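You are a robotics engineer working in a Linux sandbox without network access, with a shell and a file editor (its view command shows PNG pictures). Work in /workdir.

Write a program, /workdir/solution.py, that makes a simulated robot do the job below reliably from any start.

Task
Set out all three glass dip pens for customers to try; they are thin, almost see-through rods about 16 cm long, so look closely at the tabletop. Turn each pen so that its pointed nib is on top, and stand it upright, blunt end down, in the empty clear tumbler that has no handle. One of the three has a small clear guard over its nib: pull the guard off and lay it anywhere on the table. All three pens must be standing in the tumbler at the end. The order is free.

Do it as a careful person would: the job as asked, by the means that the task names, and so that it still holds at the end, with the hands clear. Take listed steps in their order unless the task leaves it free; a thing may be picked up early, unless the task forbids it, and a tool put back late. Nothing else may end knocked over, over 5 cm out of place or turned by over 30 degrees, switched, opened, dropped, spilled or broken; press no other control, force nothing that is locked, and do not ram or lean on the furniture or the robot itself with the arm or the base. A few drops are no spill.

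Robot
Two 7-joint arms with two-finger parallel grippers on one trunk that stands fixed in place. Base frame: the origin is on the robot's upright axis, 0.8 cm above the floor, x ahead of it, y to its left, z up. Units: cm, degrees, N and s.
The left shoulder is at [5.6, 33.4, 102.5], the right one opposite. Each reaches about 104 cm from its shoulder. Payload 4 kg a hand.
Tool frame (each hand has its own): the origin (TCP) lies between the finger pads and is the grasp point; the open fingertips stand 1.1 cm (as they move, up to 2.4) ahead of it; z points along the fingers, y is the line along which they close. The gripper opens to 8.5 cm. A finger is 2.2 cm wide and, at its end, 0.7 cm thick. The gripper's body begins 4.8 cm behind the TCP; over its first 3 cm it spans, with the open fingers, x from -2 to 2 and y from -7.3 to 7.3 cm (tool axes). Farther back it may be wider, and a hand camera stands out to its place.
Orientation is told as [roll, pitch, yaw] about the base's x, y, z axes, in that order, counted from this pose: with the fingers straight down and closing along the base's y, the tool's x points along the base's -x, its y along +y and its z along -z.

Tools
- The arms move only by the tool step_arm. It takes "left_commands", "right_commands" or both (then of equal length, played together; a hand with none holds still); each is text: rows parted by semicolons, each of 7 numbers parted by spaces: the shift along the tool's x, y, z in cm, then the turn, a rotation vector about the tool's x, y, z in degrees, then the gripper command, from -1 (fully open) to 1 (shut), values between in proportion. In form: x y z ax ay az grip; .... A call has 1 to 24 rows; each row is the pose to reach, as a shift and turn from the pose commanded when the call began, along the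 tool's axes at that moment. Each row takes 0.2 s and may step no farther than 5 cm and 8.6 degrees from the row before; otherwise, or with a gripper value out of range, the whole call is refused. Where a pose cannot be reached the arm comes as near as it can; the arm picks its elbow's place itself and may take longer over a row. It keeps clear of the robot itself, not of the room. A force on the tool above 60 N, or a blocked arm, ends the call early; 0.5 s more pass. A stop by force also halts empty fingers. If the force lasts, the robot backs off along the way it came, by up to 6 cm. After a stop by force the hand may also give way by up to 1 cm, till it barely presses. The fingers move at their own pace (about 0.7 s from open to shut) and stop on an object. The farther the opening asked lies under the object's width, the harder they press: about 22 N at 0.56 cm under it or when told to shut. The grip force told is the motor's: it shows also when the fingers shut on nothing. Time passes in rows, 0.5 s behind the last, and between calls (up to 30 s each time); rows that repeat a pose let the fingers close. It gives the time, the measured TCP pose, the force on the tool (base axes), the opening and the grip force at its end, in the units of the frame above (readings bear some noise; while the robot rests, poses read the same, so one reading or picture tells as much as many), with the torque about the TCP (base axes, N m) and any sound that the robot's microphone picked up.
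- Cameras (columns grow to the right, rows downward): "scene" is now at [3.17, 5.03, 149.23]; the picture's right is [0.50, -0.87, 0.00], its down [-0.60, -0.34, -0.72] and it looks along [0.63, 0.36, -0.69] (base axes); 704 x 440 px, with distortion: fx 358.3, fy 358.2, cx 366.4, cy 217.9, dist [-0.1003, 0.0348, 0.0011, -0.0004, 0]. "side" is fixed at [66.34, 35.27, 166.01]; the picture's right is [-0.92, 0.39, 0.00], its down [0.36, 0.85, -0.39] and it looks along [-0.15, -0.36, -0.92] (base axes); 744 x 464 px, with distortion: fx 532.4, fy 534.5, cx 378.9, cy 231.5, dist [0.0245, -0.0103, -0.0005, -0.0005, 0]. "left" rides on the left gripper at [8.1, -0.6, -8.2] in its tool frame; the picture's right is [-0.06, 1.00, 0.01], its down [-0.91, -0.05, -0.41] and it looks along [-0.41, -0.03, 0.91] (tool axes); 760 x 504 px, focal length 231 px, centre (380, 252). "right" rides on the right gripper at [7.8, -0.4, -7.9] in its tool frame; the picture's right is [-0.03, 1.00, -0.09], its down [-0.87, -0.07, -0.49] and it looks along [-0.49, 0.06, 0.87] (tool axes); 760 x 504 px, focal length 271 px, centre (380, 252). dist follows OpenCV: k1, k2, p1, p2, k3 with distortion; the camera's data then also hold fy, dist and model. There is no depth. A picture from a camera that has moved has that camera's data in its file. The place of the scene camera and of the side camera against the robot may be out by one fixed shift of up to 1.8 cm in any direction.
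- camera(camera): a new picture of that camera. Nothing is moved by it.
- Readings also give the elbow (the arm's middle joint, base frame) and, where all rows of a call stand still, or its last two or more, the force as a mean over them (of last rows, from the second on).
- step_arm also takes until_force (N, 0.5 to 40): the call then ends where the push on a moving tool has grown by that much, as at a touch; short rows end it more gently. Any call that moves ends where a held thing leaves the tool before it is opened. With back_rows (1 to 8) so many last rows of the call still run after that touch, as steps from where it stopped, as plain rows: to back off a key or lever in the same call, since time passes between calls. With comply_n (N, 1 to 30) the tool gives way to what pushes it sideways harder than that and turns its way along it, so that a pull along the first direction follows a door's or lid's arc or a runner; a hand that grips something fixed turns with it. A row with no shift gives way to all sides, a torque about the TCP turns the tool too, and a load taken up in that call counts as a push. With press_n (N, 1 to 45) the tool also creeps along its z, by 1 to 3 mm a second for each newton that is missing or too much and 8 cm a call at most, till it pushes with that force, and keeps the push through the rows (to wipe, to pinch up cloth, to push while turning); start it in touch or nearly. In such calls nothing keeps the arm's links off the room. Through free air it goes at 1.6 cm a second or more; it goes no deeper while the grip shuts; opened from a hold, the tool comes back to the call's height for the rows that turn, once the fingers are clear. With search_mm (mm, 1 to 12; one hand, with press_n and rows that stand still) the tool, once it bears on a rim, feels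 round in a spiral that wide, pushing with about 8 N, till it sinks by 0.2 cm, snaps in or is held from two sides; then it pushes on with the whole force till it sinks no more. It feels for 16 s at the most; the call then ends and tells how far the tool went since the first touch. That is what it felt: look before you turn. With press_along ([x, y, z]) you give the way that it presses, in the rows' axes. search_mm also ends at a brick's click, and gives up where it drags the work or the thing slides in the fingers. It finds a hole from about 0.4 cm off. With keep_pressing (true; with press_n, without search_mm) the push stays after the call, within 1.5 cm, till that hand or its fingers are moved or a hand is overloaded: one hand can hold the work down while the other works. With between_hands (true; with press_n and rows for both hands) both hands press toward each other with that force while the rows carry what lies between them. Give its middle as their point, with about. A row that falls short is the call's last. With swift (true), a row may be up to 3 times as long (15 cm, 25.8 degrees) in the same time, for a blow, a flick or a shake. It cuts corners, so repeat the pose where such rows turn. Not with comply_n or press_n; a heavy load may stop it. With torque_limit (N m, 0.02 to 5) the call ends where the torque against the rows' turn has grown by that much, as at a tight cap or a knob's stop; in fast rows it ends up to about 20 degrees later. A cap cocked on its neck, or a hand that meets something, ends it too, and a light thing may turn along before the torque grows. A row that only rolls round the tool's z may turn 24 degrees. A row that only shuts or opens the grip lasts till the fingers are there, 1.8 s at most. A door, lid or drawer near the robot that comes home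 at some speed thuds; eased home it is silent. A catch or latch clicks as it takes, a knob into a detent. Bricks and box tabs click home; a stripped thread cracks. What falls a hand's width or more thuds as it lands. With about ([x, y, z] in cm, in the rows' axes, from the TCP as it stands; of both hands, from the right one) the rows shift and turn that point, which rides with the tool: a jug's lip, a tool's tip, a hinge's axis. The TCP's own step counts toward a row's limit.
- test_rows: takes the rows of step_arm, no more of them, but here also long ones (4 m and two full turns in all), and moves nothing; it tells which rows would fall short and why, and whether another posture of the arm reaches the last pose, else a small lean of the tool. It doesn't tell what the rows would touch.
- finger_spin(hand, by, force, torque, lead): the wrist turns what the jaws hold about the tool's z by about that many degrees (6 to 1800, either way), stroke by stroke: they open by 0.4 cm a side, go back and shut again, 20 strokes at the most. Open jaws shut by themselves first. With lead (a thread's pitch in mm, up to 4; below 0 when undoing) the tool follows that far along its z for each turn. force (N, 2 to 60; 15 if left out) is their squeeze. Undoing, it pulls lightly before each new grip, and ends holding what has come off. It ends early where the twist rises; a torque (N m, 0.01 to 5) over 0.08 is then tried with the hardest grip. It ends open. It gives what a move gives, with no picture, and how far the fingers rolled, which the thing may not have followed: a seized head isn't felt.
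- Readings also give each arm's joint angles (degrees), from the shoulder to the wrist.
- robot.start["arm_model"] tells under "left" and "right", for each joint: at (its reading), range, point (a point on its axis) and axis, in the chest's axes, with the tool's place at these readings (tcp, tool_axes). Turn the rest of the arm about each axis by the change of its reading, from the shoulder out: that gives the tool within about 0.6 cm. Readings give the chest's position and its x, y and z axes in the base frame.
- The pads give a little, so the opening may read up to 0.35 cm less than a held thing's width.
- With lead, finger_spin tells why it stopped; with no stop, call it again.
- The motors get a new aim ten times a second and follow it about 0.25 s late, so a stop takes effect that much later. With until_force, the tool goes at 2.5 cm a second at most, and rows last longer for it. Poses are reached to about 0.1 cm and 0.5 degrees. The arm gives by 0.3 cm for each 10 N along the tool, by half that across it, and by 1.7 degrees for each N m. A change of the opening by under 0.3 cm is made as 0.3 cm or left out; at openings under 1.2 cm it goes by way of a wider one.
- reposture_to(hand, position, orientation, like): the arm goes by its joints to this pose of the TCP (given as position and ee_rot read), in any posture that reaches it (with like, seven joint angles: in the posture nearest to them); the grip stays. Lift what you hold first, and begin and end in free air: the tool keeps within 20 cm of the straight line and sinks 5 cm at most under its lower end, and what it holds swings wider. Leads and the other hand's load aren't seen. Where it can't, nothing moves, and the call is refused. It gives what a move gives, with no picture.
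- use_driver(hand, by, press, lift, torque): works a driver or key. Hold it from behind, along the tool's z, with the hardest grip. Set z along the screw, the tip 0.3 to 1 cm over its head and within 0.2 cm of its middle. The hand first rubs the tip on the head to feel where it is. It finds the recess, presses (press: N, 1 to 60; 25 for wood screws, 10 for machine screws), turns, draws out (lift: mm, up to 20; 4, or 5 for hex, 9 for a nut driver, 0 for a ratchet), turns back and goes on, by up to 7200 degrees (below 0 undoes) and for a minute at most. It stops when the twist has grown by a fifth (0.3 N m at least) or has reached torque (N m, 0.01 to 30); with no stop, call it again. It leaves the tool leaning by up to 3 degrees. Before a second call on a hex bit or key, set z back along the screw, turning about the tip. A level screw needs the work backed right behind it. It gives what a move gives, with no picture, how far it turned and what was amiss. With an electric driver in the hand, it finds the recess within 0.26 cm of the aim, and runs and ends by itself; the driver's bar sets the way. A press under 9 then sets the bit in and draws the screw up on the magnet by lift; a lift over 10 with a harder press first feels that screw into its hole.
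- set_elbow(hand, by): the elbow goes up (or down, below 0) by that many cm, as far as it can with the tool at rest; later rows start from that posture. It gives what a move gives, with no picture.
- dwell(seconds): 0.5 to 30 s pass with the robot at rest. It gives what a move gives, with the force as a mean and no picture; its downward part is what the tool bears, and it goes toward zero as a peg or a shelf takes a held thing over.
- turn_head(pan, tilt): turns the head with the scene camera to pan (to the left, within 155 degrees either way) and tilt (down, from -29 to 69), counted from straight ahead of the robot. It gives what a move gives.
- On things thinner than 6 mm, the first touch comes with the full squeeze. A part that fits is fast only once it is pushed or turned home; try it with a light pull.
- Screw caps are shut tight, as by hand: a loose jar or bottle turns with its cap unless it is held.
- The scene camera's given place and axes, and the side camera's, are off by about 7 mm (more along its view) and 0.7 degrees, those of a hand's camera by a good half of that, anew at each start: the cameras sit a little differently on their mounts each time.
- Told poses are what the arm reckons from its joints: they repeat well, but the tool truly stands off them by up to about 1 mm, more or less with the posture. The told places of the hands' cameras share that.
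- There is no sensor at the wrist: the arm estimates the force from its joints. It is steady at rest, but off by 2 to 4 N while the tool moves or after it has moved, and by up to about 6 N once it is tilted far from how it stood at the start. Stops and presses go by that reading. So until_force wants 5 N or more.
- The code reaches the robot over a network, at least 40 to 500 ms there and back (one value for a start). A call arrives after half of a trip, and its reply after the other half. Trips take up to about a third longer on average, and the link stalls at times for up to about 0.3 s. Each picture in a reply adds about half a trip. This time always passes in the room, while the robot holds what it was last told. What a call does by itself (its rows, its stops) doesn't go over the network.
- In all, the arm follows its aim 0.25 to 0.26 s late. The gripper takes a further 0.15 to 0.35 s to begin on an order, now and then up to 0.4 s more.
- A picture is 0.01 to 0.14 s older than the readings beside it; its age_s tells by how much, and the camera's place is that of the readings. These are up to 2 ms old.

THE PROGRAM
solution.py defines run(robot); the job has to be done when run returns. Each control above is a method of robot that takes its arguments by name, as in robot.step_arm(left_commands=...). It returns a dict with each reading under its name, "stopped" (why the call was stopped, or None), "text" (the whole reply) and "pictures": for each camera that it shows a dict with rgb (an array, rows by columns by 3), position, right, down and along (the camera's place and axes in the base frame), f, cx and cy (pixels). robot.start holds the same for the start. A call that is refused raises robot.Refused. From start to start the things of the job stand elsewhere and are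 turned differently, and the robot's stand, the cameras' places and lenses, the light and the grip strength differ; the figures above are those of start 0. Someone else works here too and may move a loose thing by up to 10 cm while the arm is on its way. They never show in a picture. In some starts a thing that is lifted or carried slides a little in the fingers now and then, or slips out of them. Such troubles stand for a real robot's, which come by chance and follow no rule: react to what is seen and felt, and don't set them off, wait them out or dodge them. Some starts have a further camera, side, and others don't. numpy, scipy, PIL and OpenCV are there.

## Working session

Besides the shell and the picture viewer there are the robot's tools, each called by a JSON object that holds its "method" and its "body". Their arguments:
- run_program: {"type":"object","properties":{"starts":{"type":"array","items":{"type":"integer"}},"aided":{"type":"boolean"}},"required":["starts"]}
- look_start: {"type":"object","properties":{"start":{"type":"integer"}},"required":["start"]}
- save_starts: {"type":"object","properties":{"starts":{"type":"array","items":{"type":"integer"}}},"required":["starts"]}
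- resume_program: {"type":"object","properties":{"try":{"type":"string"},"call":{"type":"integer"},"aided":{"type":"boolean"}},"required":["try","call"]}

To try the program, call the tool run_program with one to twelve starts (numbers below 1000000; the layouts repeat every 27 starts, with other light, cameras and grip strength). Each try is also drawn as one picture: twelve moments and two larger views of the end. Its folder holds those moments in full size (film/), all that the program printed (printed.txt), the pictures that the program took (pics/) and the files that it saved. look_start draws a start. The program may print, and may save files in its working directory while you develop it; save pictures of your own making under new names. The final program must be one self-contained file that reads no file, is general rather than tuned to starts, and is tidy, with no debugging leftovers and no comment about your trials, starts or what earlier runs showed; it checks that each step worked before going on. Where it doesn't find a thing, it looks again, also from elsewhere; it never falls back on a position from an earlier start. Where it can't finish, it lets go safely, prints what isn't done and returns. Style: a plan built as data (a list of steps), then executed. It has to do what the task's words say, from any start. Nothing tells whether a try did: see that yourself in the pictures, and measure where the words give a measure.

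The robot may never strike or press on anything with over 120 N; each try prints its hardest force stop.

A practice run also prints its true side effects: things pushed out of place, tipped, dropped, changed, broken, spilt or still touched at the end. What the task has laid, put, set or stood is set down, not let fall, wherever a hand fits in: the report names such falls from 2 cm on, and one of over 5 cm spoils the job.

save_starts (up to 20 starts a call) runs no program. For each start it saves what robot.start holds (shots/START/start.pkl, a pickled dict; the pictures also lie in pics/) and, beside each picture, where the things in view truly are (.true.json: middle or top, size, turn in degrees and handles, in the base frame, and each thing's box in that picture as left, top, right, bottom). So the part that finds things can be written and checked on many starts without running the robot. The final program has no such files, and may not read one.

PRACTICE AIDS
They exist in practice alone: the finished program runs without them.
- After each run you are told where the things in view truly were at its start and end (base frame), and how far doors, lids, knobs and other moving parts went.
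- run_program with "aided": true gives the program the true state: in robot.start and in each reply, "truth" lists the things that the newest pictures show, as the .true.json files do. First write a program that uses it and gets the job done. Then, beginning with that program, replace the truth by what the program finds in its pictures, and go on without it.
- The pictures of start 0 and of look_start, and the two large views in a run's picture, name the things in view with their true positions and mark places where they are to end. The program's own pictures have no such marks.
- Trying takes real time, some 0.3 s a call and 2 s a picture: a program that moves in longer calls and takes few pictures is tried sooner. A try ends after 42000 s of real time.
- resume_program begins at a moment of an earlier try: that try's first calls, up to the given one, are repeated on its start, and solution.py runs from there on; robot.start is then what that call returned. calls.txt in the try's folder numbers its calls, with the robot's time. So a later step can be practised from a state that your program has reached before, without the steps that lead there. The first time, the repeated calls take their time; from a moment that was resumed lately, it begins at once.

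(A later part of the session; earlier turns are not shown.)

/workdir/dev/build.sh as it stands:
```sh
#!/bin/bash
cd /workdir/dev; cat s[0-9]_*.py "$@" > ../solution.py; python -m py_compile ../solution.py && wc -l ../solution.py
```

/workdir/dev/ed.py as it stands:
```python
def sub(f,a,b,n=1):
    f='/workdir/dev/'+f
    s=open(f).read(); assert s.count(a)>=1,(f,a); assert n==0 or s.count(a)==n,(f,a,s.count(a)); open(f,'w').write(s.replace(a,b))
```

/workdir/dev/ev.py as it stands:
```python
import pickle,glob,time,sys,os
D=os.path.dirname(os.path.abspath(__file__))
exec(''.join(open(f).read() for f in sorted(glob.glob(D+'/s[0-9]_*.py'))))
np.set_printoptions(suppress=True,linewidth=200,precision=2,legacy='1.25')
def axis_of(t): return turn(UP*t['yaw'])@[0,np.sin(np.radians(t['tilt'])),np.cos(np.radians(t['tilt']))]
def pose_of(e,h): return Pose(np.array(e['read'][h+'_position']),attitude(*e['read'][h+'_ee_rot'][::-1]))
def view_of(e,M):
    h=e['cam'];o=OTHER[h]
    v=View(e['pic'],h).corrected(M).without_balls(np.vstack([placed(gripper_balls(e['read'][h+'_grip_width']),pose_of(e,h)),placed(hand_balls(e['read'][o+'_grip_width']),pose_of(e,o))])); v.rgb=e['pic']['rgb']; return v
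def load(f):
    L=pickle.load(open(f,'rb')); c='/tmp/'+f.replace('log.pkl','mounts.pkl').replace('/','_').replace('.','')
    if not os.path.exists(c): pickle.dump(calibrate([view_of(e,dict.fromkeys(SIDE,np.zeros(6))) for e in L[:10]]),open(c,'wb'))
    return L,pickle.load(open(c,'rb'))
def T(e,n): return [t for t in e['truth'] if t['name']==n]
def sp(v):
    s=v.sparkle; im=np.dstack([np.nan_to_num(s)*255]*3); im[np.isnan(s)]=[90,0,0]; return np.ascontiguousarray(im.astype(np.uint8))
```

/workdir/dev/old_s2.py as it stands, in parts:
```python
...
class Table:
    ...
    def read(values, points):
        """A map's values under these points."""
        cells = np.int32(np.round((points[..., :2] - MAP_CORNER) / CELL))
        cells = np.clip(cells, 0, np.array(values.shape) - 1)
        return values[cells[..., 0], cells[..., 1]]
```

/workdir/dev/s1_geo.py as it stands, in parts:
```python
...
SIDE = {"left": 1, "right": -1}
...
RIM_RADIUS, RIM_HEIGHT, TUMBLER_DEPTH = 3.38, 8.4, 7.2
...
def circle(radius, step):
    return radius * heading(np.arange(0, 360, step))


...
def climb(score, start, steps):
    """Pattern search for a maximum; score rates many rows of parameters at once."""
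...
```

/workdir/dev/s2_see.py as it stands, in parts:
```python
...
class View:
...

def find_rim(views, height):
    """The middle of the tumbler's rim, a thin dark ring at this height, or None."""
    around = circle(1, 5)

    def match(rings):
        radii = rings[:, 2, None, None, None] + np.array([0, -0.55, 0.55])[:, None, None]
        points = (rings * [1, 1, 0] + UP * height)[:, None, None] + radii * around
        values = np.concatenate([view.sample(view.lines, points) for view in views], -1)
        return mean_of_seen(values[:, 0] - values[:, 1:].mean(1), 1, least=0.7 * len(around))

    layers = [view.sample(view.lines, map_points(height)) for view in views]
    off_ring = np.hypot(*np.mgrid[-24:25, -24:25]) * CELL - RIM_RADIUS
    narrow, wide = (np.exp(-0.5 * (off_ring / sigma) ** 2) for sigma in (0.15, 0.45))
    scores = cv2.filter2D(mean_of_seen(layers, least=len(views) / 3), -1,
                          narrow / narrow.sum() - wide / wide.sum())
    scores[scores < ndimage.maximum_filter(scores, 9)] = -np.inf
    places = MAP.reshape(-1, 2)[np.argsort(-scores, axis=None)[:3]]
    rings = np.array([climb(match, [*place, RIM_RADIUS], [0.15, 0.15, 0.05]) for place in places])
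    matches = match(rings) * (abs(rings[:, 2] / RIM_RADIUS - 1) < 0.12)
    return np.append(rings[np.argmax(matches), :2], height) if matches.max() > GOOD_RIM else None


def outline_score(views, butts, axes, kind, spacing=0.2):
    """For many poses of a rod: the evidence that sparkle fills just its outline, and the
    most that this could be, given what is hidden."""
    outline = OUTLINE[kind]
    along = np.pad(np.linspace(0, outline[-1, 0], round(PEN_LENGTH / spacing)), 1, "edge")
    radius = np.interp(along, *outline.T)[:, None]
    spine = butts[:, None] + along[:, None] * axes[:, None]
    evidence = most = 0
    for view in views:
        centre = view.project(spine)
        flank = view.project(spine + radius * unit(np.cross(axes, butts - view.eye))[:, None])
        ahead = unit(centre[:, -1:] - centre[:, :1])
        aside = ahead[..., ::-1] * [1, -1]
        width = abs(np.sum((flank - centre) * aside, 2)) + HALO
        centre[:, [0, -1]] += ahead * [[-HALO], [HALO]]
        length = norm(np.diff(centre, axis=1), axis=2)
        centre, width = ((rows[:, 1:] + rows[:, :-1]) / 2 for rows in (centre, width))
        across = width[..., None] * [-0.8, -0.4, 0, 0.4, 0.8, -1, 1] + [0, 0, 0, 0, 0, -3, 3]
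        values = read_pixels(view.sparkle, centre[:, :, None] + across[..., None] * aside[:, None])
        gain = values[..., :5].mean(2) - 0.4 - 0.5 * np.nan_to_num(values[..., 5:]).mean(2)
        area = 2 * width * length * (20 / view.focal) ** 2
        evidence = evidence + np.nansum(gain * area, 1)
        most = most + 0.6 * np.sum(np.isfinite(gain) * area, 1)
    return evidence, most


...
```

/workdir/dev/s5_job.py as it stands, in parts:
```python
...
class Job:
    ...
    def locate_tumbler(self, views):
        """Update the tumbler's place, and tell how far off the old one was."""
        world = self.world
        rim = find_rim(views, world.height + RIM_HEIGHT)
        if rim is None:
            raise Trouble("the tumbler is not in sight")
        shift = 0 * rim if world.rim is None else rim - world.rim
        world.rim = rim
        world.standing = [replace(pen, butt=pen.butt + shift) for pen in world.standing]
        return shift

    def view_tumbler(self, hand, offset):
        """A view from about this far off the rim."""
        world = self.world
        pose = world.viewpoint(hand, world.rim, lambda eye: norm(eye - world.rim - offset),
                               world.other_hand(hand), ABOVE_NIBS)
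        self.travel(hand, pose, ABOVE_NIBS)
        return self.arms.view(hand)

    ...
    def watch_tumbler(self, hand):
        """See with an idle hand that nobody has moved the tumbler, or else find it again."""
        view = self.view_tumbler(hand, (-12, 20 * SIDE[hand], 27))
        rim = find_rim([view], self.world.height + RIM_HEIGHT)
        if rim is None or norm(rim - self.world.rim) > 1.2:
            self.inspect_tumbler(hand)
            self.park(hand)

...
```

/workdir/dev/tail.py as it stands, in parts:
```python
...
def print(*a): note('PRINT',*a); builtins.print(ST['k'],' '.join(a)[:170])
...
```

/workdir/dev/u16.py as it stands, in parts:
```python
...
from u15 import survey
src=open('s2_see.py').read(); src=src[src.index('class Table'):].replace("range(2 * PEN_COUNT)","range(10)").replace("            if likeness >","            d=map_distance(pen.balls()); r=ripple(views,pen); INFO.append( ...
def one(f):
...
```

{"method": "run_program", "body": {"starts": [28,41,42,43,54,60,61,63]}}

```text
start 28: the program ran to its end; ended at 312 s after 171 calls; force stops 0; side effects: none; picture: runs/019_start28/film.png
truly, at the start (base frame, cm): glass pen middle [69.2, 11.1, 81.1], turned 173.0 degrees; rinse glass middle [73.7, -35.2, 84.9], turned 50.0 degrees; glass pen middle [65.2, 11.6, 81.1], turned 173.0 degrees; glass pen middle [73.2, 10.7, 81.1], turned 173.0 degrees
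truly, at the end (base frame, cm): glass pen middle [73.2, -37.1, 88.3], turned 152.0 degrees; rinse glass middle [73.7, -35.2, 84.9], turned 50.0 degrees; glass pen middle [73.3, -33.1, 88.3], turned -91.0 degrees; glass pen middle [71.6, -35.2, 88.4], turned -163.0 degrees; nib guard middle [70.0, -13.7, 81.2], turned -179.0 degrees; pen box middle [82.3, 30.2, 82.4], turned -97.0 degrees; pen box middle [83.0, 34.7, 82.4], turned -97.0 degrees; pen box lid middle [82.3, 30.2, 81.7], turned -97.0 degrees; pen box lid middle [83.0, 34.7, 81.7], turned -97.0 degrees; pen box middle [83.8, 39.1, 82.4], turned -97.0 degrees; pen box lid middle [83.8, 39.1, 81.7], turned -97.0 degrees; pen box middle [83.8, 43.9, 82.4], turned -97.0 degrees; pen box lid middle [83.8, 43.9, 81.7], turned -97.0 degrees; price card middle [72.4, 64.9, 83.6], turned -93.0 degrees; maple letter set middle [80.9, 56.6, 82.7], turned -98.0 degrees; pen box middle [84.9, 48.9, 82.4], turned -101.0 degrees
truly, parts that move: ink pad lid turns from 0 (shut) to 120 (open) degrees: -0 at the start, -0 to -0 on the way, -0 at the end; parcel scale tare button slides from 0 (shut) to 2 (open) mm: -0 at the start, -0 to -0 on the way, -0 at the end; top stock unit drawer slides from 0 (shut) to 515 (open) mm: 0 at the start, 0 to 0 on the way, 0 at the end; second stock unit drawer slides from 0 (shut) to 515 (open) mm: 0 at the start, 0 to 0 on the way, 0 at the end; print key slides from 0 (shut) to 3 (open) mm: -0 at the start, -0 to -0 on the way, -0 at the end; printer power switch slides from 0 (shut) to 10 (open) mm: 0 at the start, 0 to 0 on the way, 0 at the end; bath start key slides from 0 (shut) to 3 (open) mm: -0 at the start, -0 to -0 on the way, -0 at the end
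171 All three pens stand in the tumbler.

start 41: the program ran to its end; ended at 316 s after 169 calls; force stops 0; side effects: none; picture: runs/019_start41/film.png
truly, at the start (base frame, cm): glass pen middle [67.3, 5.0, 81.3], turned 175.0 degrees; rinse glass middle [65.2, -18.4, 85.1], turned 69.0 degrees; glass pen middle [63.3, 5.3, 81.3], turned 175.0 degrees; glass pen middle [71.3, 4.6, 81.3], turned 175.0 degrees; nib guard middle [66.7, -2.3, 81.5], turned 175.0 degrees
truly, at the end (base frame, cm): glass pen middle [65.6, -20.4, 88.4], turned -178.0 degrees; rinse glass middle [65.2, -18.4, 85.1], turned 69.0 degrees; glass pen middle [63.2, -19.2, 88.5], turned 112.0 degrees; glass pen middle [64.1, -16.6, 88.4], turned -177.0 degrees; price card middle [68.8, 58.8, 83.8], turned -91.0 degrees; pen box middle [80.9, 38.2, 82.6], turned -95.0 degrees; maple letter set middle [77.7, 50.8, 83.0], turned -96.0 degrees; pen box middle [81.1, 33.4, 82.6], turned -95.0 degrees; pen box middle [80.4, 29.0, 82.6], turned -95.0 degrees; maple letter set middle [77.6, 50.8, 82.2], turned -97.0 degrees; pen box lid middle [80.9, 38.2, 81.9], turned -95.0 degrees; pen box middle [79.2, 23.5, 82.6], turned -100.0 degrees; pen box lid middle [81.1, 33.4, 81.9], turned -95.0 degrees; pen box lid middle [80.4, 29.0, 81.9], turned -95.0 degrees; pen box lid middle [79.2, 23.5, 81.9], turned -100.0 degrees; pen box middle [81.8, 43.2, 82.6], turned -99.0 degrees
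truly, parts that move: ink pad lid turns from 0 (shut) to 120 (open) degrees: -0 at the start, -0 to -0 on the way, -0 at the end; top stock unit drawer slides from 0 (shut) to 515 (open) mm: 0 at the start, 0 to 0 on the way, 0 at the end; second stock unit drawer slides from 0 (shut) to 515 (open) mm: 0 at the start, 0 to 0 on the way, 0 at the end; bath start key slides from 0 (shut) to 3 (open) mm: -0 at the start, -0 to -0 on the way, -0 at the end; bath timer dial turns from 0 (shut) to 180 (open) degrees: 0 at the start, 0 to 0 on the way, 0 at the end
169 All three pens stand in the tumbler.

start 42: the program ran to its end; ended at 466 s after 238 calls; force stops 0; side effects: none; picture: runs/019_start42/film.png
truly, at the start (base frame, cm): glass pen middle [67.2, 10.7, 80.1], turned 173.0 degrees; rinse glass middle [78.3, -23.1, 83.9], turned 82.0 degrees; glass pen middle [63.2, 11.1, 80.1], turned 173.0 degrees; glass pen middle [71.2, 10.2, 80.1], turned 173.0 degrees
truly, at the end (base frame, cm): glass pen middle [78.6, -25.1, 87.2], turned -179.0 degrees; rinse glass middle [78.3, -23.1, 83.9], turned 82.0 degrees; glass pen middle [76.4, -22.2, 87.3], turned -81.0 degrees; glass pen middle [76.6, -24.4, 87.2], turned 122.0 degrees; pen box middle [80.4, 29.7, 81.4], turned -97.0 degrees; pen box middle [81.1, 34.2, 81.4], turned -97.0 degrees; pen box lid middle [80.4, 29.7, 80.7], turned -97.0 degrees; pen box lid middle [81.1, 34.2, 80.7], turned -97.0 degrees; pen box middle [81.9, 38.6, 81.4], turned -97.0 degrees; pen box lid middle [81.9, 38.6, 80.7], turned -97.0 degrees; pen box middle [81.9, 43.3, 81.4], turned -97.0 degrees; pen box lid middle [81.9, 43.3, 80.7], turned -97.0 degrees; price card middle [70.6, 64.4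, 82.5], turned -93.0 degrees; maple letter set middle [79.1, 56.1, 81.7], turned -98.0 degrees; pen box middle [83.0, 48.4, 81.4], turned -101.0 degrees; nib guard middle [66.0, -5.9, 80.1], turned -180.0 degrees
truly, parts that move: ink pad lid turns from 0 (shut) to 120 (open) degrees: -0 at the start, -0 to -0 on the way, -0 at the end; parcel scale tare button slides from 0 (shut) to 2 (open) mm: -0 at the start, -0 to -0 on the way, -0 at the end; top stock unit drawer slides from 0 (shut) to 515 (open) mm: 0 at the start, 0 to 0 on the way, 0 at the end; second stock unit drawer slides from 0 (shut) to 515 (open) mm: 0 at the start, 0 to 0 on the way, 0 at the end; print key slides from 0 (shut) to 3 (open) mm: -0 at the start, -0 to -0 on the way, -0 at the end; bath timer dial turns from 0 (shut) to 180 (open) degrees: 0 at the start, 0 to 0 on the way, 0 at the end; bath start key slides from 0 (shut) to 3 (open) mm: -0 at the start, -0 to -0 on the way, -0 at the end; printer power switch slides from 0 (shut) to 10 (open) mm: 0 at the start, 0 to 0 on the way, 0 at the end
157 Could not stand it in the tumbler: the tumbler is not in sight.
162 Could not stand it in the tumbler: the tumbler is not in sight.
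238 All three pens stand in the tumbler.

start 43: the program ran to its end; ended at 326 s after 170 calls; force stops 0; side effects: none; picture: runs/019_start43/film.png
truly, at the start (base frame, cm): glass pen middle [61.1, 14.5, 79.8], turned 180.0 degrees; rinse glass middle [71.1, 8.4, 83.6], turned 147.0 degrees; glass pen middle [57.1, 14.6, 79.8], turned 180.0 degrees; glass pen middle [65.1, 14.5, 79.8], turned 180.0 degrees; nib guard middle [61.0, 7.2, 80.0], turned 180.0 degrees
truly, at the end (base frame, cm): glass pen middle [72.7, 7.1, 87.0], turned -95.0 degrees; rinse glass middle [71.1, 8.4, 83.6], turned 147.0 degrees; glass pen middle [69.1, 8.6, 87.0], turned -110.0 degrees; glass pen middle [70.6, 6.4, 87.0], turned -152.0 degrees; pen box middle [72.1, 34.9, 81.1], turned -90.0 degrees; pen box middle [72.2, 39.5, 81.1], turned -90.0 degrees; pen box lid middle [72.1, 34.9, 80.4], turned -90.0 degrees; pen box lid middle [72.2, 39.5, 80.4], turned -90.0 degrees; pen box middle [72.6, 43.9, 81.1], turned -90.0 degrees; pen box lid middle [72.6, 43.9, 80.4], turned -90.0 degrees; pen box middle [72.1, 48.7, 81.1], turned -90.0 degrees; pen box lid middle [72.1, 48.7, 80.4], turned -90.0 degrees; pen box middle [72.6, 53.8, 81.1], turned -94.0 degrees; pen box lid middle [72.6, 53.8, 80.4], turned -94.0 degrees; price card middle [84.2, 45.9, 87.8], turned -90.0 degrees; nib guard middle [62.1, -9.7, 79.9], turned -180.0 degrees
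truly, parts that move: ink pad lid turns from 0 (shut) to 120 (open) degrees: -0 at the start, -0 to -0 on the way, -0 at the end; parcel scale tare button slides from 0 (shut) to 2 (open) mm: -0 at the start, -0 to -0 on the way, -0 at the end; top stock unit drawer slides from 0 (shut) to 515 (open) mm: 0 at the start, 0 to 0 on the way, 0 at the end; second stock unit drawer slides from 0 (shut) to 515 (open) mm: 0 at the start, 0 to 0 on the way, 0 at the end
170 All three pens stand in the tumbler.

start 54: the program ran to its end; ended at 316 s after 178 calls; force stops 0; side effects: none; picture: runs/019_start54/film.png
truly, at the start (base frame, cm): glass pen middle [64.9, 19.5, 79.6], turned -175.0 degrees; rinse glass middle [73.3, 4.0, 83.5], turned 171.0 degrees; glass pen middle [60.9, 19.1, 79.6], turned -175.0 degrees; glass pen middle [68.9, 19.9, 79.6], turned -175.0 degrees; nib guard middle [65.6, 12.2, 79.9], turned -175.0 degrees
truly, at the end (base frame, cm): glass pen middle [74.0, 2.0, 86.8], turned -166.0 degrees; rinse glass middle [73.3, 4.0, 83.5], turned 171.0 degrees; glass pen middle [72.0, 5.6, 86.8], turned -23.0 degrees; glass pen middle [71.6, 2.8, 86.8], turned -101.0 degrees; nib guard middle [70.0, -29.5, 79.7], turned 180.0 degrees; pen box middle [73.7, 40.7, 81.0], turned -85.0 degrees; pen box lid middle [73.7, 40.7, 80.3], turned -85.0 degrees; pen box middle [73.4, 45.4, 81.0], turned -85.0 degrees; pen box lid middle [73.4, 45.4, 80.3], turned -85.0 degrees; pen box middle [73.3, 49.9, 81.0], turned -85.0 degrees; pen box lid middle [73.3, 49.9, 80.3], turned -85.0 degrees; pen box middle [72.3, 54.6, 81.0], turned -85.0 degrees; pen box lid middle [72.3, 54.6, 80.3], turned -85.0 degrees; pen box middle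 [72.2, 59.7, 81.0], turned -89.0 degrees; pen box lid middle [72.2, 59.7, 80.3], turned -89.0 degrees; price card middle [84.7, 53.0, 87.7], turned -85.0 degrees
truly, parts that move: top stock unit drawer slides from 0 (shut) to 515 (open) mm: 0 at the start, 0 to 0 on the way, 0 at the end; ink pad lid turns from 0 (shut) to 120 (open) degrees: -0 at the start, -0 to -0 on the way, -0 at the end; parcel scale tare button slides from 0 (shut) to 2 (open) mm: -0 at the start, -0 to -0 on the way, -0 at the end; cupboard door turns from 0 (shut) to 108 (open) degrees: 0 at the start, 0 to 0 on the way, 0 at the end; second stock unit drawer slides from 0 (shut) to 515 (open) mm: 0 at the start, 0 to 0 on the way, 0 at the end; bath start key slides from 0 (shut) to 3 (open) mm: -0 at the start, -0 to -0 on the way, -0 at the end; bath timer dial turns from 0 (shut) to 180 (open) degrees: 0 at the start, 0 to 0 on the way, 0 at the end; top supply unit drawer slides from 0 (shut) to 515 (open) mm: 0 at the start, 0 to 0 on the way, 0 at the end
178 All three pens stand in the tumbler.

start 60: the program ran to its end; ended at 281 s after 169 calls; force stops 0; side effects: none; picture: runs/019_start60/film.png
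truly, at the start (base frame, cm): glass pen middle [61.4, 15.8, 81.3], turned -177.0 degrees; rinse glass middle [60.6, -2.8, 85.1], turned 135.0 degrees; glass pen middle [57.4, 15.5, 81.3], turned -177.0 degrees; glass pen middle [65.4, 16.0, 81.3], turned -177.0 degrees
truly, at the end (base frame, cm): glass pen middle [60.4, -4.8, 88.4], turned -179.0 degrees; rinse glass middle [60.6, -2.8, 85.1], turned 135.0 degrees; glass pen middle [58.8, -4.3, 88.8], turned -173.0 degrees; glass pen middle [62.7, -3.1, 88.5], turned -84.0 degrees; pen box middle [70.6, 35.6, 82.6], turned -92.0 degrees; pen box middle [70.9, 41.3, 82.6], turned -87.0 degrees; pen box lid middle [70.6, 35.6, 81.9], turned -92.0 degrees; pen box lid middle [70.9, 41.3, 81.9], turned -87.0 degrees; pen box middle [71.0, 45.9, 82.6], turned -87.0 degrees; pen box lid middle [71.0, 45.9, 81.9], turned -87.0 degrees; pen box middle [70.2, 50.5, 82.6], turned -87.0 degrees; nib guard middle [70.0, -21.8, 81.4], turned -179.0 degrees; pen box lid middle [70.2, 50.5, 81.9], turned -87.0 degrees; pen box middle [70.3, 55.7, 82.6], turned -91.0 degrees; pen box lid middle [70.3, 55.7, 81.9], turned -91.0 degrees; price card middle [82.5, 48.5, 89.3], turned -87.0 degrees
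truly, parts that move: top stock unit drawer slides from 0 (shut) to 515 (open) mm: 0 at the start, 0 to 0 on the way, 0 at the end; ink pad lid turns from 0 (shut) to 120 (open) degrees: -0 at the start, -0 to -0 on the way, -0 at the end; parcel scale tare button slides from 0 (shut) to 2 (open) mm: -0 at the start, -0 to -0 on the way, -0 at the end; second stock unit drawer slides from 0 (shut) to 515 (open) mm: 0 at the start, 0 to 0 on the way, 0 at the end
169 All three pens stand in the tumbler.

start 61: the program ran to its end; ended at 340 s after 169 calls; force stops 0; side effects: none; picture: runs/019_start61/film.png
truly, at the start (base frame, cm): glass pen middle [62.3, 11.9, 79.4], turned 175.0 degrees; rinse glass middle [59.0, -1.2, 83.3], turned -46.0 degrees; glass pen middle [58.3, 12.3, 79.4], turned 175.0 degrees; glass pen middle [66.2, 11.5, 79.4], turned 175.0 degrees; nib guard middle [61.6, 4.6, 79.7], turned 175.0 degrees
truly, at the end (base frame, cm): glass pen middle [59.3, -3.2, 86.6], turned -178.0 degrees; rinse glass middle [59.0, -1.2, 83.3], turned -46.0 degrees; glass pen middle [57.3, -2.5, 86.6], turned 162.0 degrees; glass pen middle [57.8, 0.4, 86.6], turned -157.0 degrees; pen box middle [75.0, 31.3, 80.8], turned -95.0 degrees; pen box middle [75.5, 35.7, 80.8], turned -95.0 degrees; pen box lid middle [75.0, 31.3, 80.1], turned -95.0 degrees; pen box lid middle [75.5, 35.7, 80.1], turned -95.0 degrees; pen box middle [76.3, 40.2, 80.8], turned -95.0 degrees; pen box lid middle [76.3, 40.2, 80.1], turned -95.0 degrees; pen box middle [76.2, 44.9, 80.8], turned -95.0 degrees; pen box lid middle [76.2, 44.9, 80.1], turned -95.0 degrees; pen box middle [77.1, 50.0, 80.8], turned -99.0 degrees; nib guard middle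 [70.0, -13.7, 79.5], turned -180.0 degrees; pen box lid middle [77.1, 50.0, 80.1], turned -99.0 degrees; maple letter set middle [73.0, 57.6, 81.1], turned -96.0 degrees
truly, parts that move: ink pad lid turns from 0 (shut) to 120 (open) degrees: -0 at the start, -0 to -0 on the way, -0 at the end; top stock unit drawer slides from 0 (shut) to 515 (open) mm: 0 at the start, 0 to 0 on the way, 0 at the end; second stock unit drawer slides from 0 (shut) to 515 (open) mm: 0 at the start, 0 to 0 on the way, 0 at the end
169 All three pens stand in the tumbler.

start 63: the program ran to its end; ended at 317 s after 169 calls; force stops 0; side effects: none; picture: runs/019_start63/film.png
truly, at the start (base frame, cm): glass pen middle [63.4, 14.3, 81.0], turned 176.0 degrees; rinse glass middle [65.9, -6.0, 84.8], turned -5.0 degrees; glass pen middle [59.4, 14.6, 81.0], turned 176.0 degrees; glass pen middle [67.4, 14.1, 81.0], turned 176.0 degrees; nib guard middle [62.9, 7.1, 81.2], turned 176.0 degrees
truly, at the end (base frame, cm): glass pen middle [66.4, -7.9, 88.1], turned -162.0 degrees; rinse glass middle [65.9, -6.0, 84.8], turned -5.0 degrees; glass pen middle [63.8, -5.3, 88.3], turned -153.0 degrees; glass pen middle [64.9, -8.1, 88.4], turned -169.0 degrees; nib guard middle [62.1, -17.8, 81.1], turned 180.0 degrees; pen box middle [75.5, 34.1, 82.3], turned -94.0 degrees; pen box middle [76.0, 38.6, 82.3], turned -94.0 degrees; pen box lid middle [75.5, 34.1, 81.6], turned -94.0 degrees; pen box lid middle [76.0, 38.6, 81.6], turned -94.0 degrees; pen box middle [76.5, 43.0, 82.3], turned -94.0 degrees; pen box lid middle [76.5, 43.0, 81.6], turned -94.0 degrees; pen box middle [76.3, 47.8, 82.3], turned -94.0 degrees; pen box lid middle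 [76.3, 47.8, 81.6], turned -94.0 degrees; pen box middle [77.1, 52.9, 82.3], turned -98.0 degrees; pen box lid middle [77.1, 52.9, 81.6], turned -98.0 degrees; maple letter set middle [72.8, 60.4, 82.6], turned -95.0 degrees
truly, parts that move: ink pad lid turns from 0 (shut) to 120 (open) degrees: -0 at the start, -0 to -0 on the way, -0 at the end; top stock unit drawer slides from 0 (shut) to 515 (open) mm: 0 at the start, 0 to 0 on the way, 0 at the end; bath timer dial turns from 0 (shut) to 180 (open) degrees: 0 at the start, 0 to 0 on the way, 0 at the end
169 All three pens stand in the tumbler.
```

```bash
cd /workdir/dev; grep -n -B8 -A12 "not in sight" ../runs/019_start42/out.txt | cut -c1-200 | head -60; cat show.py; python - <<'E'
import pickle
L=pickle.load(open('../runs/019_start42/log.pkl','rb'))
print([(i,e['k'],e['cam'][0]) for i,e in enumerate(L) if e['tag'].startswith('stand')])
E
```

```text
65-144 264.6 examine its nib
66-147 270.1     fit pen 12.71 0.54
67-147 270.1     fit (guarded) 10.69 0.42
68-147 270.1   held left pen 0.54 dbutt [ 0.28 -0.07  0.02] dnib [0.22 0.11 0.14] 
69-147 270.1 hand the pen over
70-150 278.7   take right 1.01 [-1.3, 0.0, -2.4] [2.1, -1.6, 1.3]
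71-152 281.7 stand it in the tumbler
72-153 285.2   ins az135 l13 foot [-0.35  0.35] back 120
73:157 295.6 PRINT Could not stand it in the tumbler: the tumbler is not in sight.
74-158 301.9   ins az135 l13 foot [-0.35  0.35] back 120
75:162 308.8 PRINT Could not stand it in the tumbler: the tumbler is not in sight.
76-162 308.8 TROUBLE
77-162 308.8 clear the left hand
78-163 315.0 empty the right hand
79-166 322.7   feel right True pad 0.18 butt 1.65
80-168 325.7 clear the right hand
81-169 330.6 look over the table
82-193 367.0   rim [ 78.44 -23.    88.  ] [ 0.04  0.02 -0.04] []
83-193 367.0 survey 79.6 [(array([66.03, 10.48, 80.03]), 'p', 0.63)] 2
84-193 367.0 pick up a pen
85-197 382.4   close pen 0.77 [ 0.06  0.09 -0.  ] 
86-201 386.9   close pen 0.63 [ 0.03  0.   -0.  ] 
87-204 393.6   feel left True pad 0.05 None
import sys,pickle,numpy as np
from PIL import Image,ImageDraw
def montage(ims,cols,sc,labels=None,out='/workdir/m.png'):
    ims=[Image.fromarray(np.uint8(i)) if isinstance(i,np.ndarray) else i for i in ims]
    w,h=int(max(i.width for i in ims)*sc),int(max(i.height for i in ims)*sc)
    W=Image.new('RGB',(w*cols,h*((len(ims)+cols-1)//cols)))
    for i,m in enumerate(ims):
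        m=m.convert('RGB').resize((int(m.width*sc),int(m.height*sc)),Image.LANCZOS)
        if labels: ImageDraw.Draw(m).text((3,3),labels[i],fill=(0,255,255))
        W.paste(m,(w*(i%cols),h*(i//cols)))
    W.save(out); print(len(ims),W.size)
if __name__=='__main__':
    L=pickle.load(open(sys.argv[1],'rb')); idx=eval(sys.argv[4])
    montage([L[i]['pic']['rgb'] for i in idx],int(sys.argv[2]),float(sys.argv[3]),['%d %s %s'%(i,L[i]['cam'],L[i]['tag']) for i in idx])
[(20, 66, 'l'), (21, 67, 'r'), (33, 111, 'l'), (34, 112, 'r'), (46, 156, 'l'), (47, 157, 'r'), (48, 161, 'l'), (49, 162, 'r'), (68, 223, 'l'), (69, 224, 'r')]
```

```bash
cd /workdir/dev; python show.py ../runs/019_start42/log.pkl 2 1 "(46,47)"
```

```text
2 (1520, 504)
```

View /workdir/m.png

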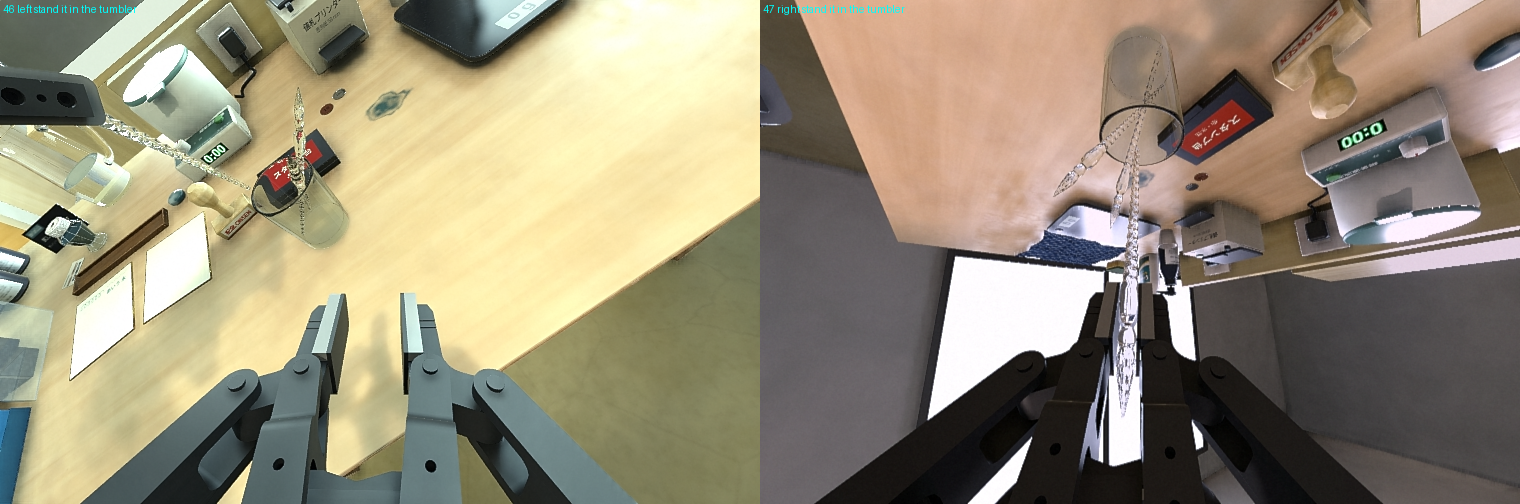

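```bash
cd /workdir/dev; cat > v2.py <<'E'
from ev import *
from multiprocessing import Pool
import itertools
src=open('s2_see.py').read(); a=src.index('def find_rim'); b=src.index('def outline_score')
f=src[a:b]; f=f[:f.rindex('    return np.append')]+'    return rings,matches,match\n'; exec(f.replace('find_rim','fr'))
def one(f):
    L,M=load(f); out=[]
    S=[e for e in L if e['tag'].startswith('stand')]
    for e1,e2 in zip(S[::2],S[1::2]):
        V=[view_of(e1,M),view_of(e2,M)]; rim=e1['rim']; r,m,match=fr(V,e1['height']+RIM_HEIGHT); i=np.argmax(m)
        # what a ring at a wrong place would score
        fake=[]
        for d in np.vstack([circle(3,60),circle(6,60),circle(9,60)]):
            p=r[i]+d; p[2]=RIM_RADIUS; q=climb(match,p,[.15,.15,.05])
            if norm(q[:2]-p[:2])<.7 and abs(q[2]/RIM_RADIUS-1)<.12: fake.append(match(q[None])[0])
        out.append((f.split('/')[2],round(m[i],2),round(norm(r[i,:2]-rim[:2]),2),round(np.sort(m)[1],2),round(max(fake+[0]),2)))
    return out
with Pool(2) as p: R=sum(p.map(one,sorted(glob.glob('../runs/01[79]*/log.pkl'))),[])
print(len(R)); print(sorted(R,key=lambda r:r[1])[:10]); print(sorted(R,key=lambda r:-r[3])[:4]); print(sorted(R,key=lambda r:-r[4])[:4]); print(sorted(R,key=lambda r:-r[2])[:4])
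E
time python v2.py
```

```text
60
[('019_start42', 0.39, 0.17, 0.19, 0.12), ('019_start42', 0.42, 0.02, 0.16, 0.12), ('019_start42', 0.57, 0.11, 0.15, 0.11), ('017_start33', 0.61, 0.14, 0.24, 0.09), ('019_start28', 0.63, 0.1, 0.36, 0.08), ('017_start27', 0.68, 0.16, 0.42, 0.1), ('017_start27', 0.71, 0.09, 0.29, 0.09), ('017_start27', 0.71, 0.11, 0.28, 0.07), ('017_start39', 0.71, 0.09, 0.38, 0.09), ('017_start27', 0.72, 0.05, 0.13, 0.11)]
[('019_start60', 0.78, 0.19, 0.5, 0.12), ('019_start61', 0.9, 0.07, 0.49, 0.11), ('017_start27', 0.68, 0.16, 0.42, 0.1), ('017_start38', 0.91, 0.11, 0.39, 0.1)]
[('017_start36', 0.83, 0.08, 0.24, 0.23), ('017_start36', 0.91, 0.08, 0.25, 0.18), ('019_start63', 0.95, 0.05, 0.26, 0.18), ('017_start34', 0.85, 0.04, 0.2, 0.16)]
[('019_start60', 0.78, 0.19, 0.5, 0.12), ('017_start27', 0.82, 0.18, 0.25, 0.1), ('019_start42', 0.39, 0.17, 0.19, 0.12), ('017_start27', 0.68, 0.16, 0.42, 0.1)]
real	0m22.840s
user	0m42.525s
sys	0m1.901s
```

```bash
cd /workdir/dev; python - <<'E'
from ed import sub
sub('s2_see.py','''def find_rim(views, height):
    """The middle of the tumbler's rim, a thin dark ring at this height, or None."""
''','''def find_rim(views, height, last_seen):
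    """The middle of the tumbler's rim, a thin dark ring at this height, or None. Just
    where it was last seen, if it was, a fainter ring will do."""
''')
sub('s2_see.py','''    matches = match(rings) * (abs(rings[:, 2] / RIM_RADIUS - 1) < 0.12)
''','''    matches = match(rings) * (abs(rings[:, 2] / RIM_RADIUS - 1) < 0.12)
    if last_seen is not None:
        matches += 0.22 * (norm(rings[:, :2] - last_seen[:2], axis=1) < 0.6)
''')
sub('s5_job.py','find_rim(views, world.height + RIM_HEIGHT)','find_rim(views, world.height + RIM_HEIGHT, world.rim)')
sub('s5_job.py','''        view = self.view_tumbler(hand, (-12, 20 * SIDE[hand], 27))
        rim = find_rim([view], self.world.height + RIM_HEIGHT)
        if rim is None or norm(rim - self.world.rim) > 1.2:
''','''        world = self.world
        view = self.view_tumbler(hand, (-12, 20 * SIDE[hand], 27))
        rim = find_rim([view], world.height + RIM_HEIGHT, world.rim)
        if rim is None or norm(rim - world.rim) > 1.2:
''')
E
grep -h "standing" ../runs/019*/out.txt | grep -o "l[0-9]* m[0-9.]*" | sort -k2 | head -8 | tr '\n' ';'; echo; grep -h "held" ../runs/019*/out.txt | sed 's/guarded //' | awk '{print $4,$6}' | sort -k2 -n | head -6| tr '\n' ';'; echo; grep -h "close" ../runs/019*/out.txt | sed 's/guarded //' | awk '{print $5}' | sort -n | head -5| tr '\n' ';'; echo; grep -h survey ../runs/019*/out.txt | sed 's/array([^)]*), //g' | cut -c1-100; sed -n 1,200p ../runs/019_start54/out.txt | grep -B2 -A2 -m3 standing | cut -c1-160; ./build.sh tail.py
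```

```text
l36 m0.57;l37 m0.60;l35 m0.62;l36 m0.62;l35 m0.64;l35 m0.64;l35 m0.64;l37 m0.64;
left 0.46;left 0.46;right 0.46;left 0.48;right 0.48;right 0.48;
0.62;0.63;0.63;0.64;0.64;
24 32.2 survey 80.8 [('g', 0.61), ('p', 0.52), ('p', 0.56)] 0
24 35.6 survey 80.8 [('p', 0.78), ('p', 0.84), ('g', 0.78)] 0
24 34.5 survey 79.6 [('p', 0.63), ('p', 0.58), ('g', 0.58)] 0
193 367.0 survey 79.6 [('p', 0.63)] 2
24 39.7 survey 79.2 [('p', 0.64), ('p', 0.58), ('g', 0.6)] 0
24 34.0 survey 79.2 [('p', 0.7), ('p', 0.62), ('g', 0.6)] 0
24 29.7 survey 80.9 [('p', 0.7), ('p', 0.68), ('g', 0.67)] 0
24 39.5 survey 79.0 [('p', 0.63), ('p', 0.6), ('p', 0.64)] 0
24 35.7 survey 80.7 [('g', 0.66), ('p', 0.66), ('p', 0.64)] 0
39 60.1   meet [66.   -7.62  5.28] [-28.21  -0.    90.  ]
48 74.9   rim [73.29  3.86 87.71] [ 0.02 -0.05  0.11] []
48 74.9   standing []
49 78.9 examine its nib
52 81.6     fit pen 19.47 0.62
--
81 146.1 see that it stands
87 156.2   rim [73.28  3.92 87.71] [ 0.09 -0.04  0.  ] []
87 156.2   standing ['az-79 l37 m0.64 ']
87 156.2 pick up a pen
91 161.3   close pen 0.79 [-0.04  0.12  0.11] 
--
125 219.0 see that it stands
131 229.0   rim [73.26  3.94 87.7 ] [ 0.02 -0.02  0.  ] []
131 229.0   standing ['az-82 l37 m0.60 ', 'az-160 l37 m0.68 ']
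131 229.0 pick up a pen
135 233.9   close pen 0.79 [-0.12  0.17  0.1 ] 
1403 ../solution.py
```

View /workdir/runs/019_start60/film.png

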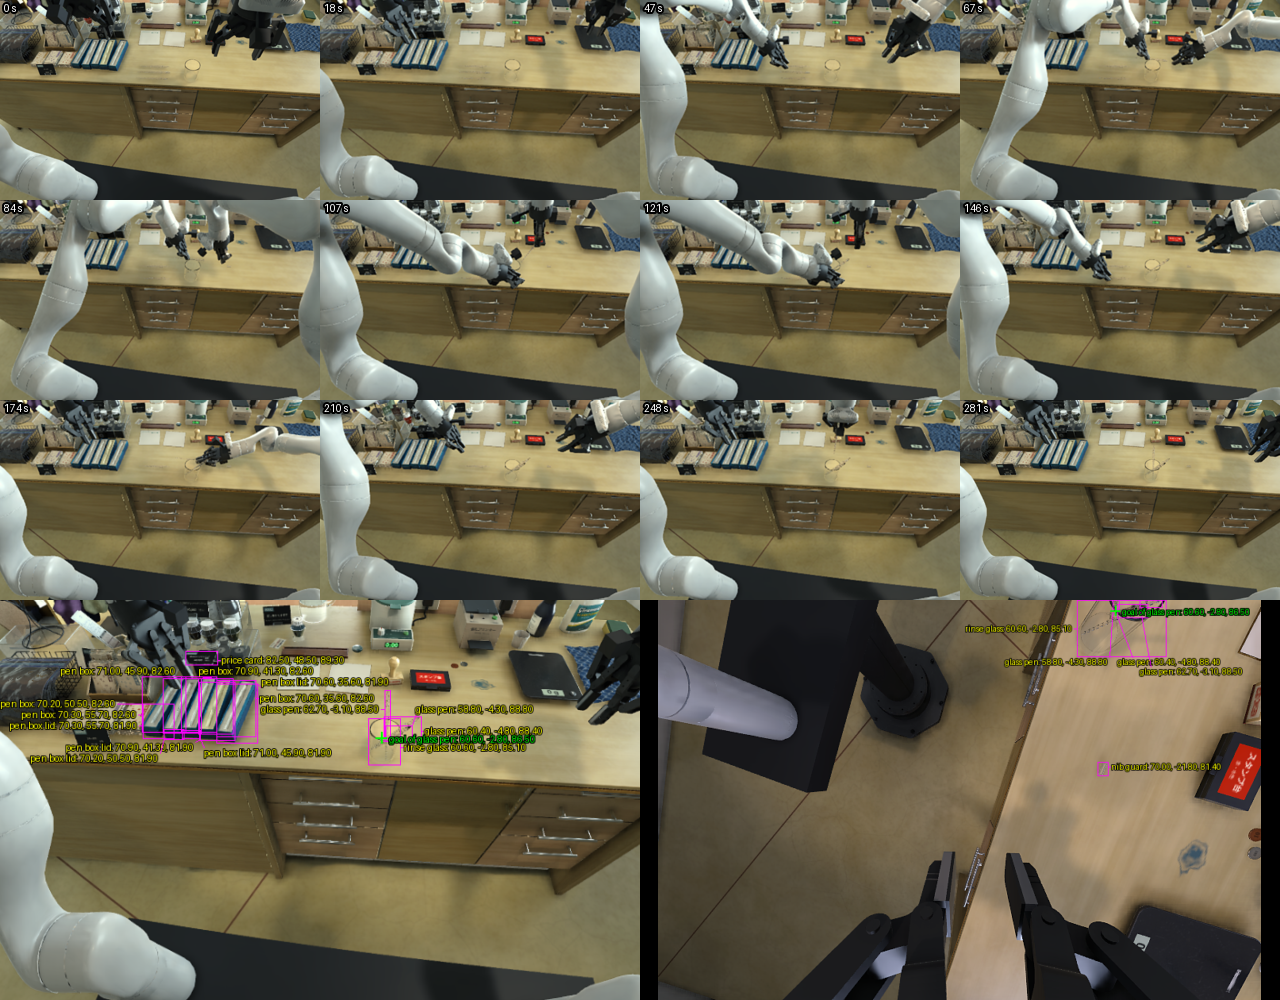

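```bash
cd /workdir/dev; awk 'length>100{print FILENAME":"FNR": "$0}' s[1-5]_*.py; cat > lint.py <<'E'
import ast,re,collections
src=open('/workdir/solution.py').read(); t=ast.parse(src)
words=collections.Counter(re.findall(r'[A-Za-z_]\w*',re.sub(r'""".*?"""','',src,flags=re.S)))
names=set()
for n in ast.walk(t):
    if isinstance(n,(ast.FunctionDef,ast.ClassDef)): names.add(n.name)
    if isinstance(n,ast.alias): names.add(n.asname or n.name)
    if isinstance(n,ast.Name) and isinstance(n.ctx,ast.Store): names.add(n.id)
    if isinstance(n,ast.Attribute) and isinstance(n.ctx,ast.Store): names.add(n.attr)
print('once:',[n for n in names if words[n]<2])
for f in ast.walk(t):
    if isinstance(f,ast.FunctionDef):
        st={n.id for n in ast.walk(f) if isinstance(n,ast.Name) and isinstance(n.ctx,ast.Store)}|{a.arg for a in f.args.args}
        ld={n.id for n in ast.walk(f) if isinstance(n,ast.Name) and isinstance(n.ctx,ast.Load)}
        if st-ld-{'_'}: print(f.name,st-ld-{'_'})
E
./build.sh; python lint.py
```

```text
s2_see.py:257:     return fit_rod(views, pen, freedoms, starts, np.array([0.1 if end_in_sight else 10, 0.05, 4, 1]))
s2_see.py:344:             distance, twist = map_distance(np.vstack([pen.balls()[:, :2], MAP[cell]])), ripple(views, pen)
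s3_move.py:41:     return along * unit(arm) - np.sqrt(FOREARM ** 2 - along ** 2) * unit(UP - unit(arm)[2] * unit(arm))
s3_move.py:46:     forearm = pose.carry(-WRIST_TO_TCP * UP) - np.outer((0.25, 0.5, 0.75, 1), elbow_to_wrist(hand, pose))
s3_move.py:56:     return min(REACH - span, span - LEAST_REACH, min(bend - 12, 114 - bend, twist - 10, 350 - twist) / 5)
s3_move.py:160:         return view.without_balls(np.vstack([placed(gripper_balls(self.width(hand)), self.pose(hand)),
s3_move.py:161:                                              placed(hand_balls(self.width(other)), self.pose(other))]))
s4_world.py:89:         return hard, 4 * shortage(hard, WANTED_GAP) ** 2 + 4 * shortage(clutter, 1.5) + 15 * shortage(low, 1.0)
s4_world.py:97:         gap, penalty = self.crowding(np.vstack([arm_balls(hand, shape, pose) for pose in poses]), others)
s4_world.py:118:             across = [into_reach(hand, pose.shifted(bow * share * AHEAD + shortage(height, floor) * UP))
s4_world.py:120:             return steps_between(hand, start, across[0]) + across + steps_between(hand, across[-1], goal)
s4_world.py:161:                 pose = Pose.putting(EYE + distance * unit(np.array([-0.15, aside, 1])), target, axes)
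s4_world.py:231:         options = [(1.5 * height + abs(yaw + 90) / 12 + pitch / 5 + roll / 8 + norm(spot - start.place) / 8,
s4_world.py:234:                    for height, yaw, pitch, roll in product((3, 7, 12, 17), (-90, -115, -65), (0, 18), (0, 25))]
s4_world.py:241:         aim = start.place - 6 * LEFT if load.kind == "guard" else start.place * [1, 0, 1] + 12 * LEFT
s4_world.py:259:         options = [(norm((spot - aim)[:2]) / 5 + abs(yaw + 90) / 20 + abs(pitch), (spot, yaw, pitch))
s4_world.py:281:             return self.awkwardness("right", way, shape) + norm(to_angles("right", goal.axes) - start) / 30
s5_job.py:54:         world.standing, world.lying = ([pen for pen in pens if pen in surest] for pens in (standing, lying))
s5_job.py:76:         views = [self.view_tumbler(hand, offset) for offset in ((-2, 11, 24), (-13, 0, 23), (-2, -11, 24))]
s5_job.py:138:         fits = [fit_held_pen(views, replace(arms.held(hand), kind=kind), arms.pose(hand), hand == "left")
s5_job.py:219:         arms.shift("left", -5 * arms.pose("left").axes[:, 2] - arms.held("right").axis, row_length=1.5)
1342 ../solution.py
once: ['run']
```

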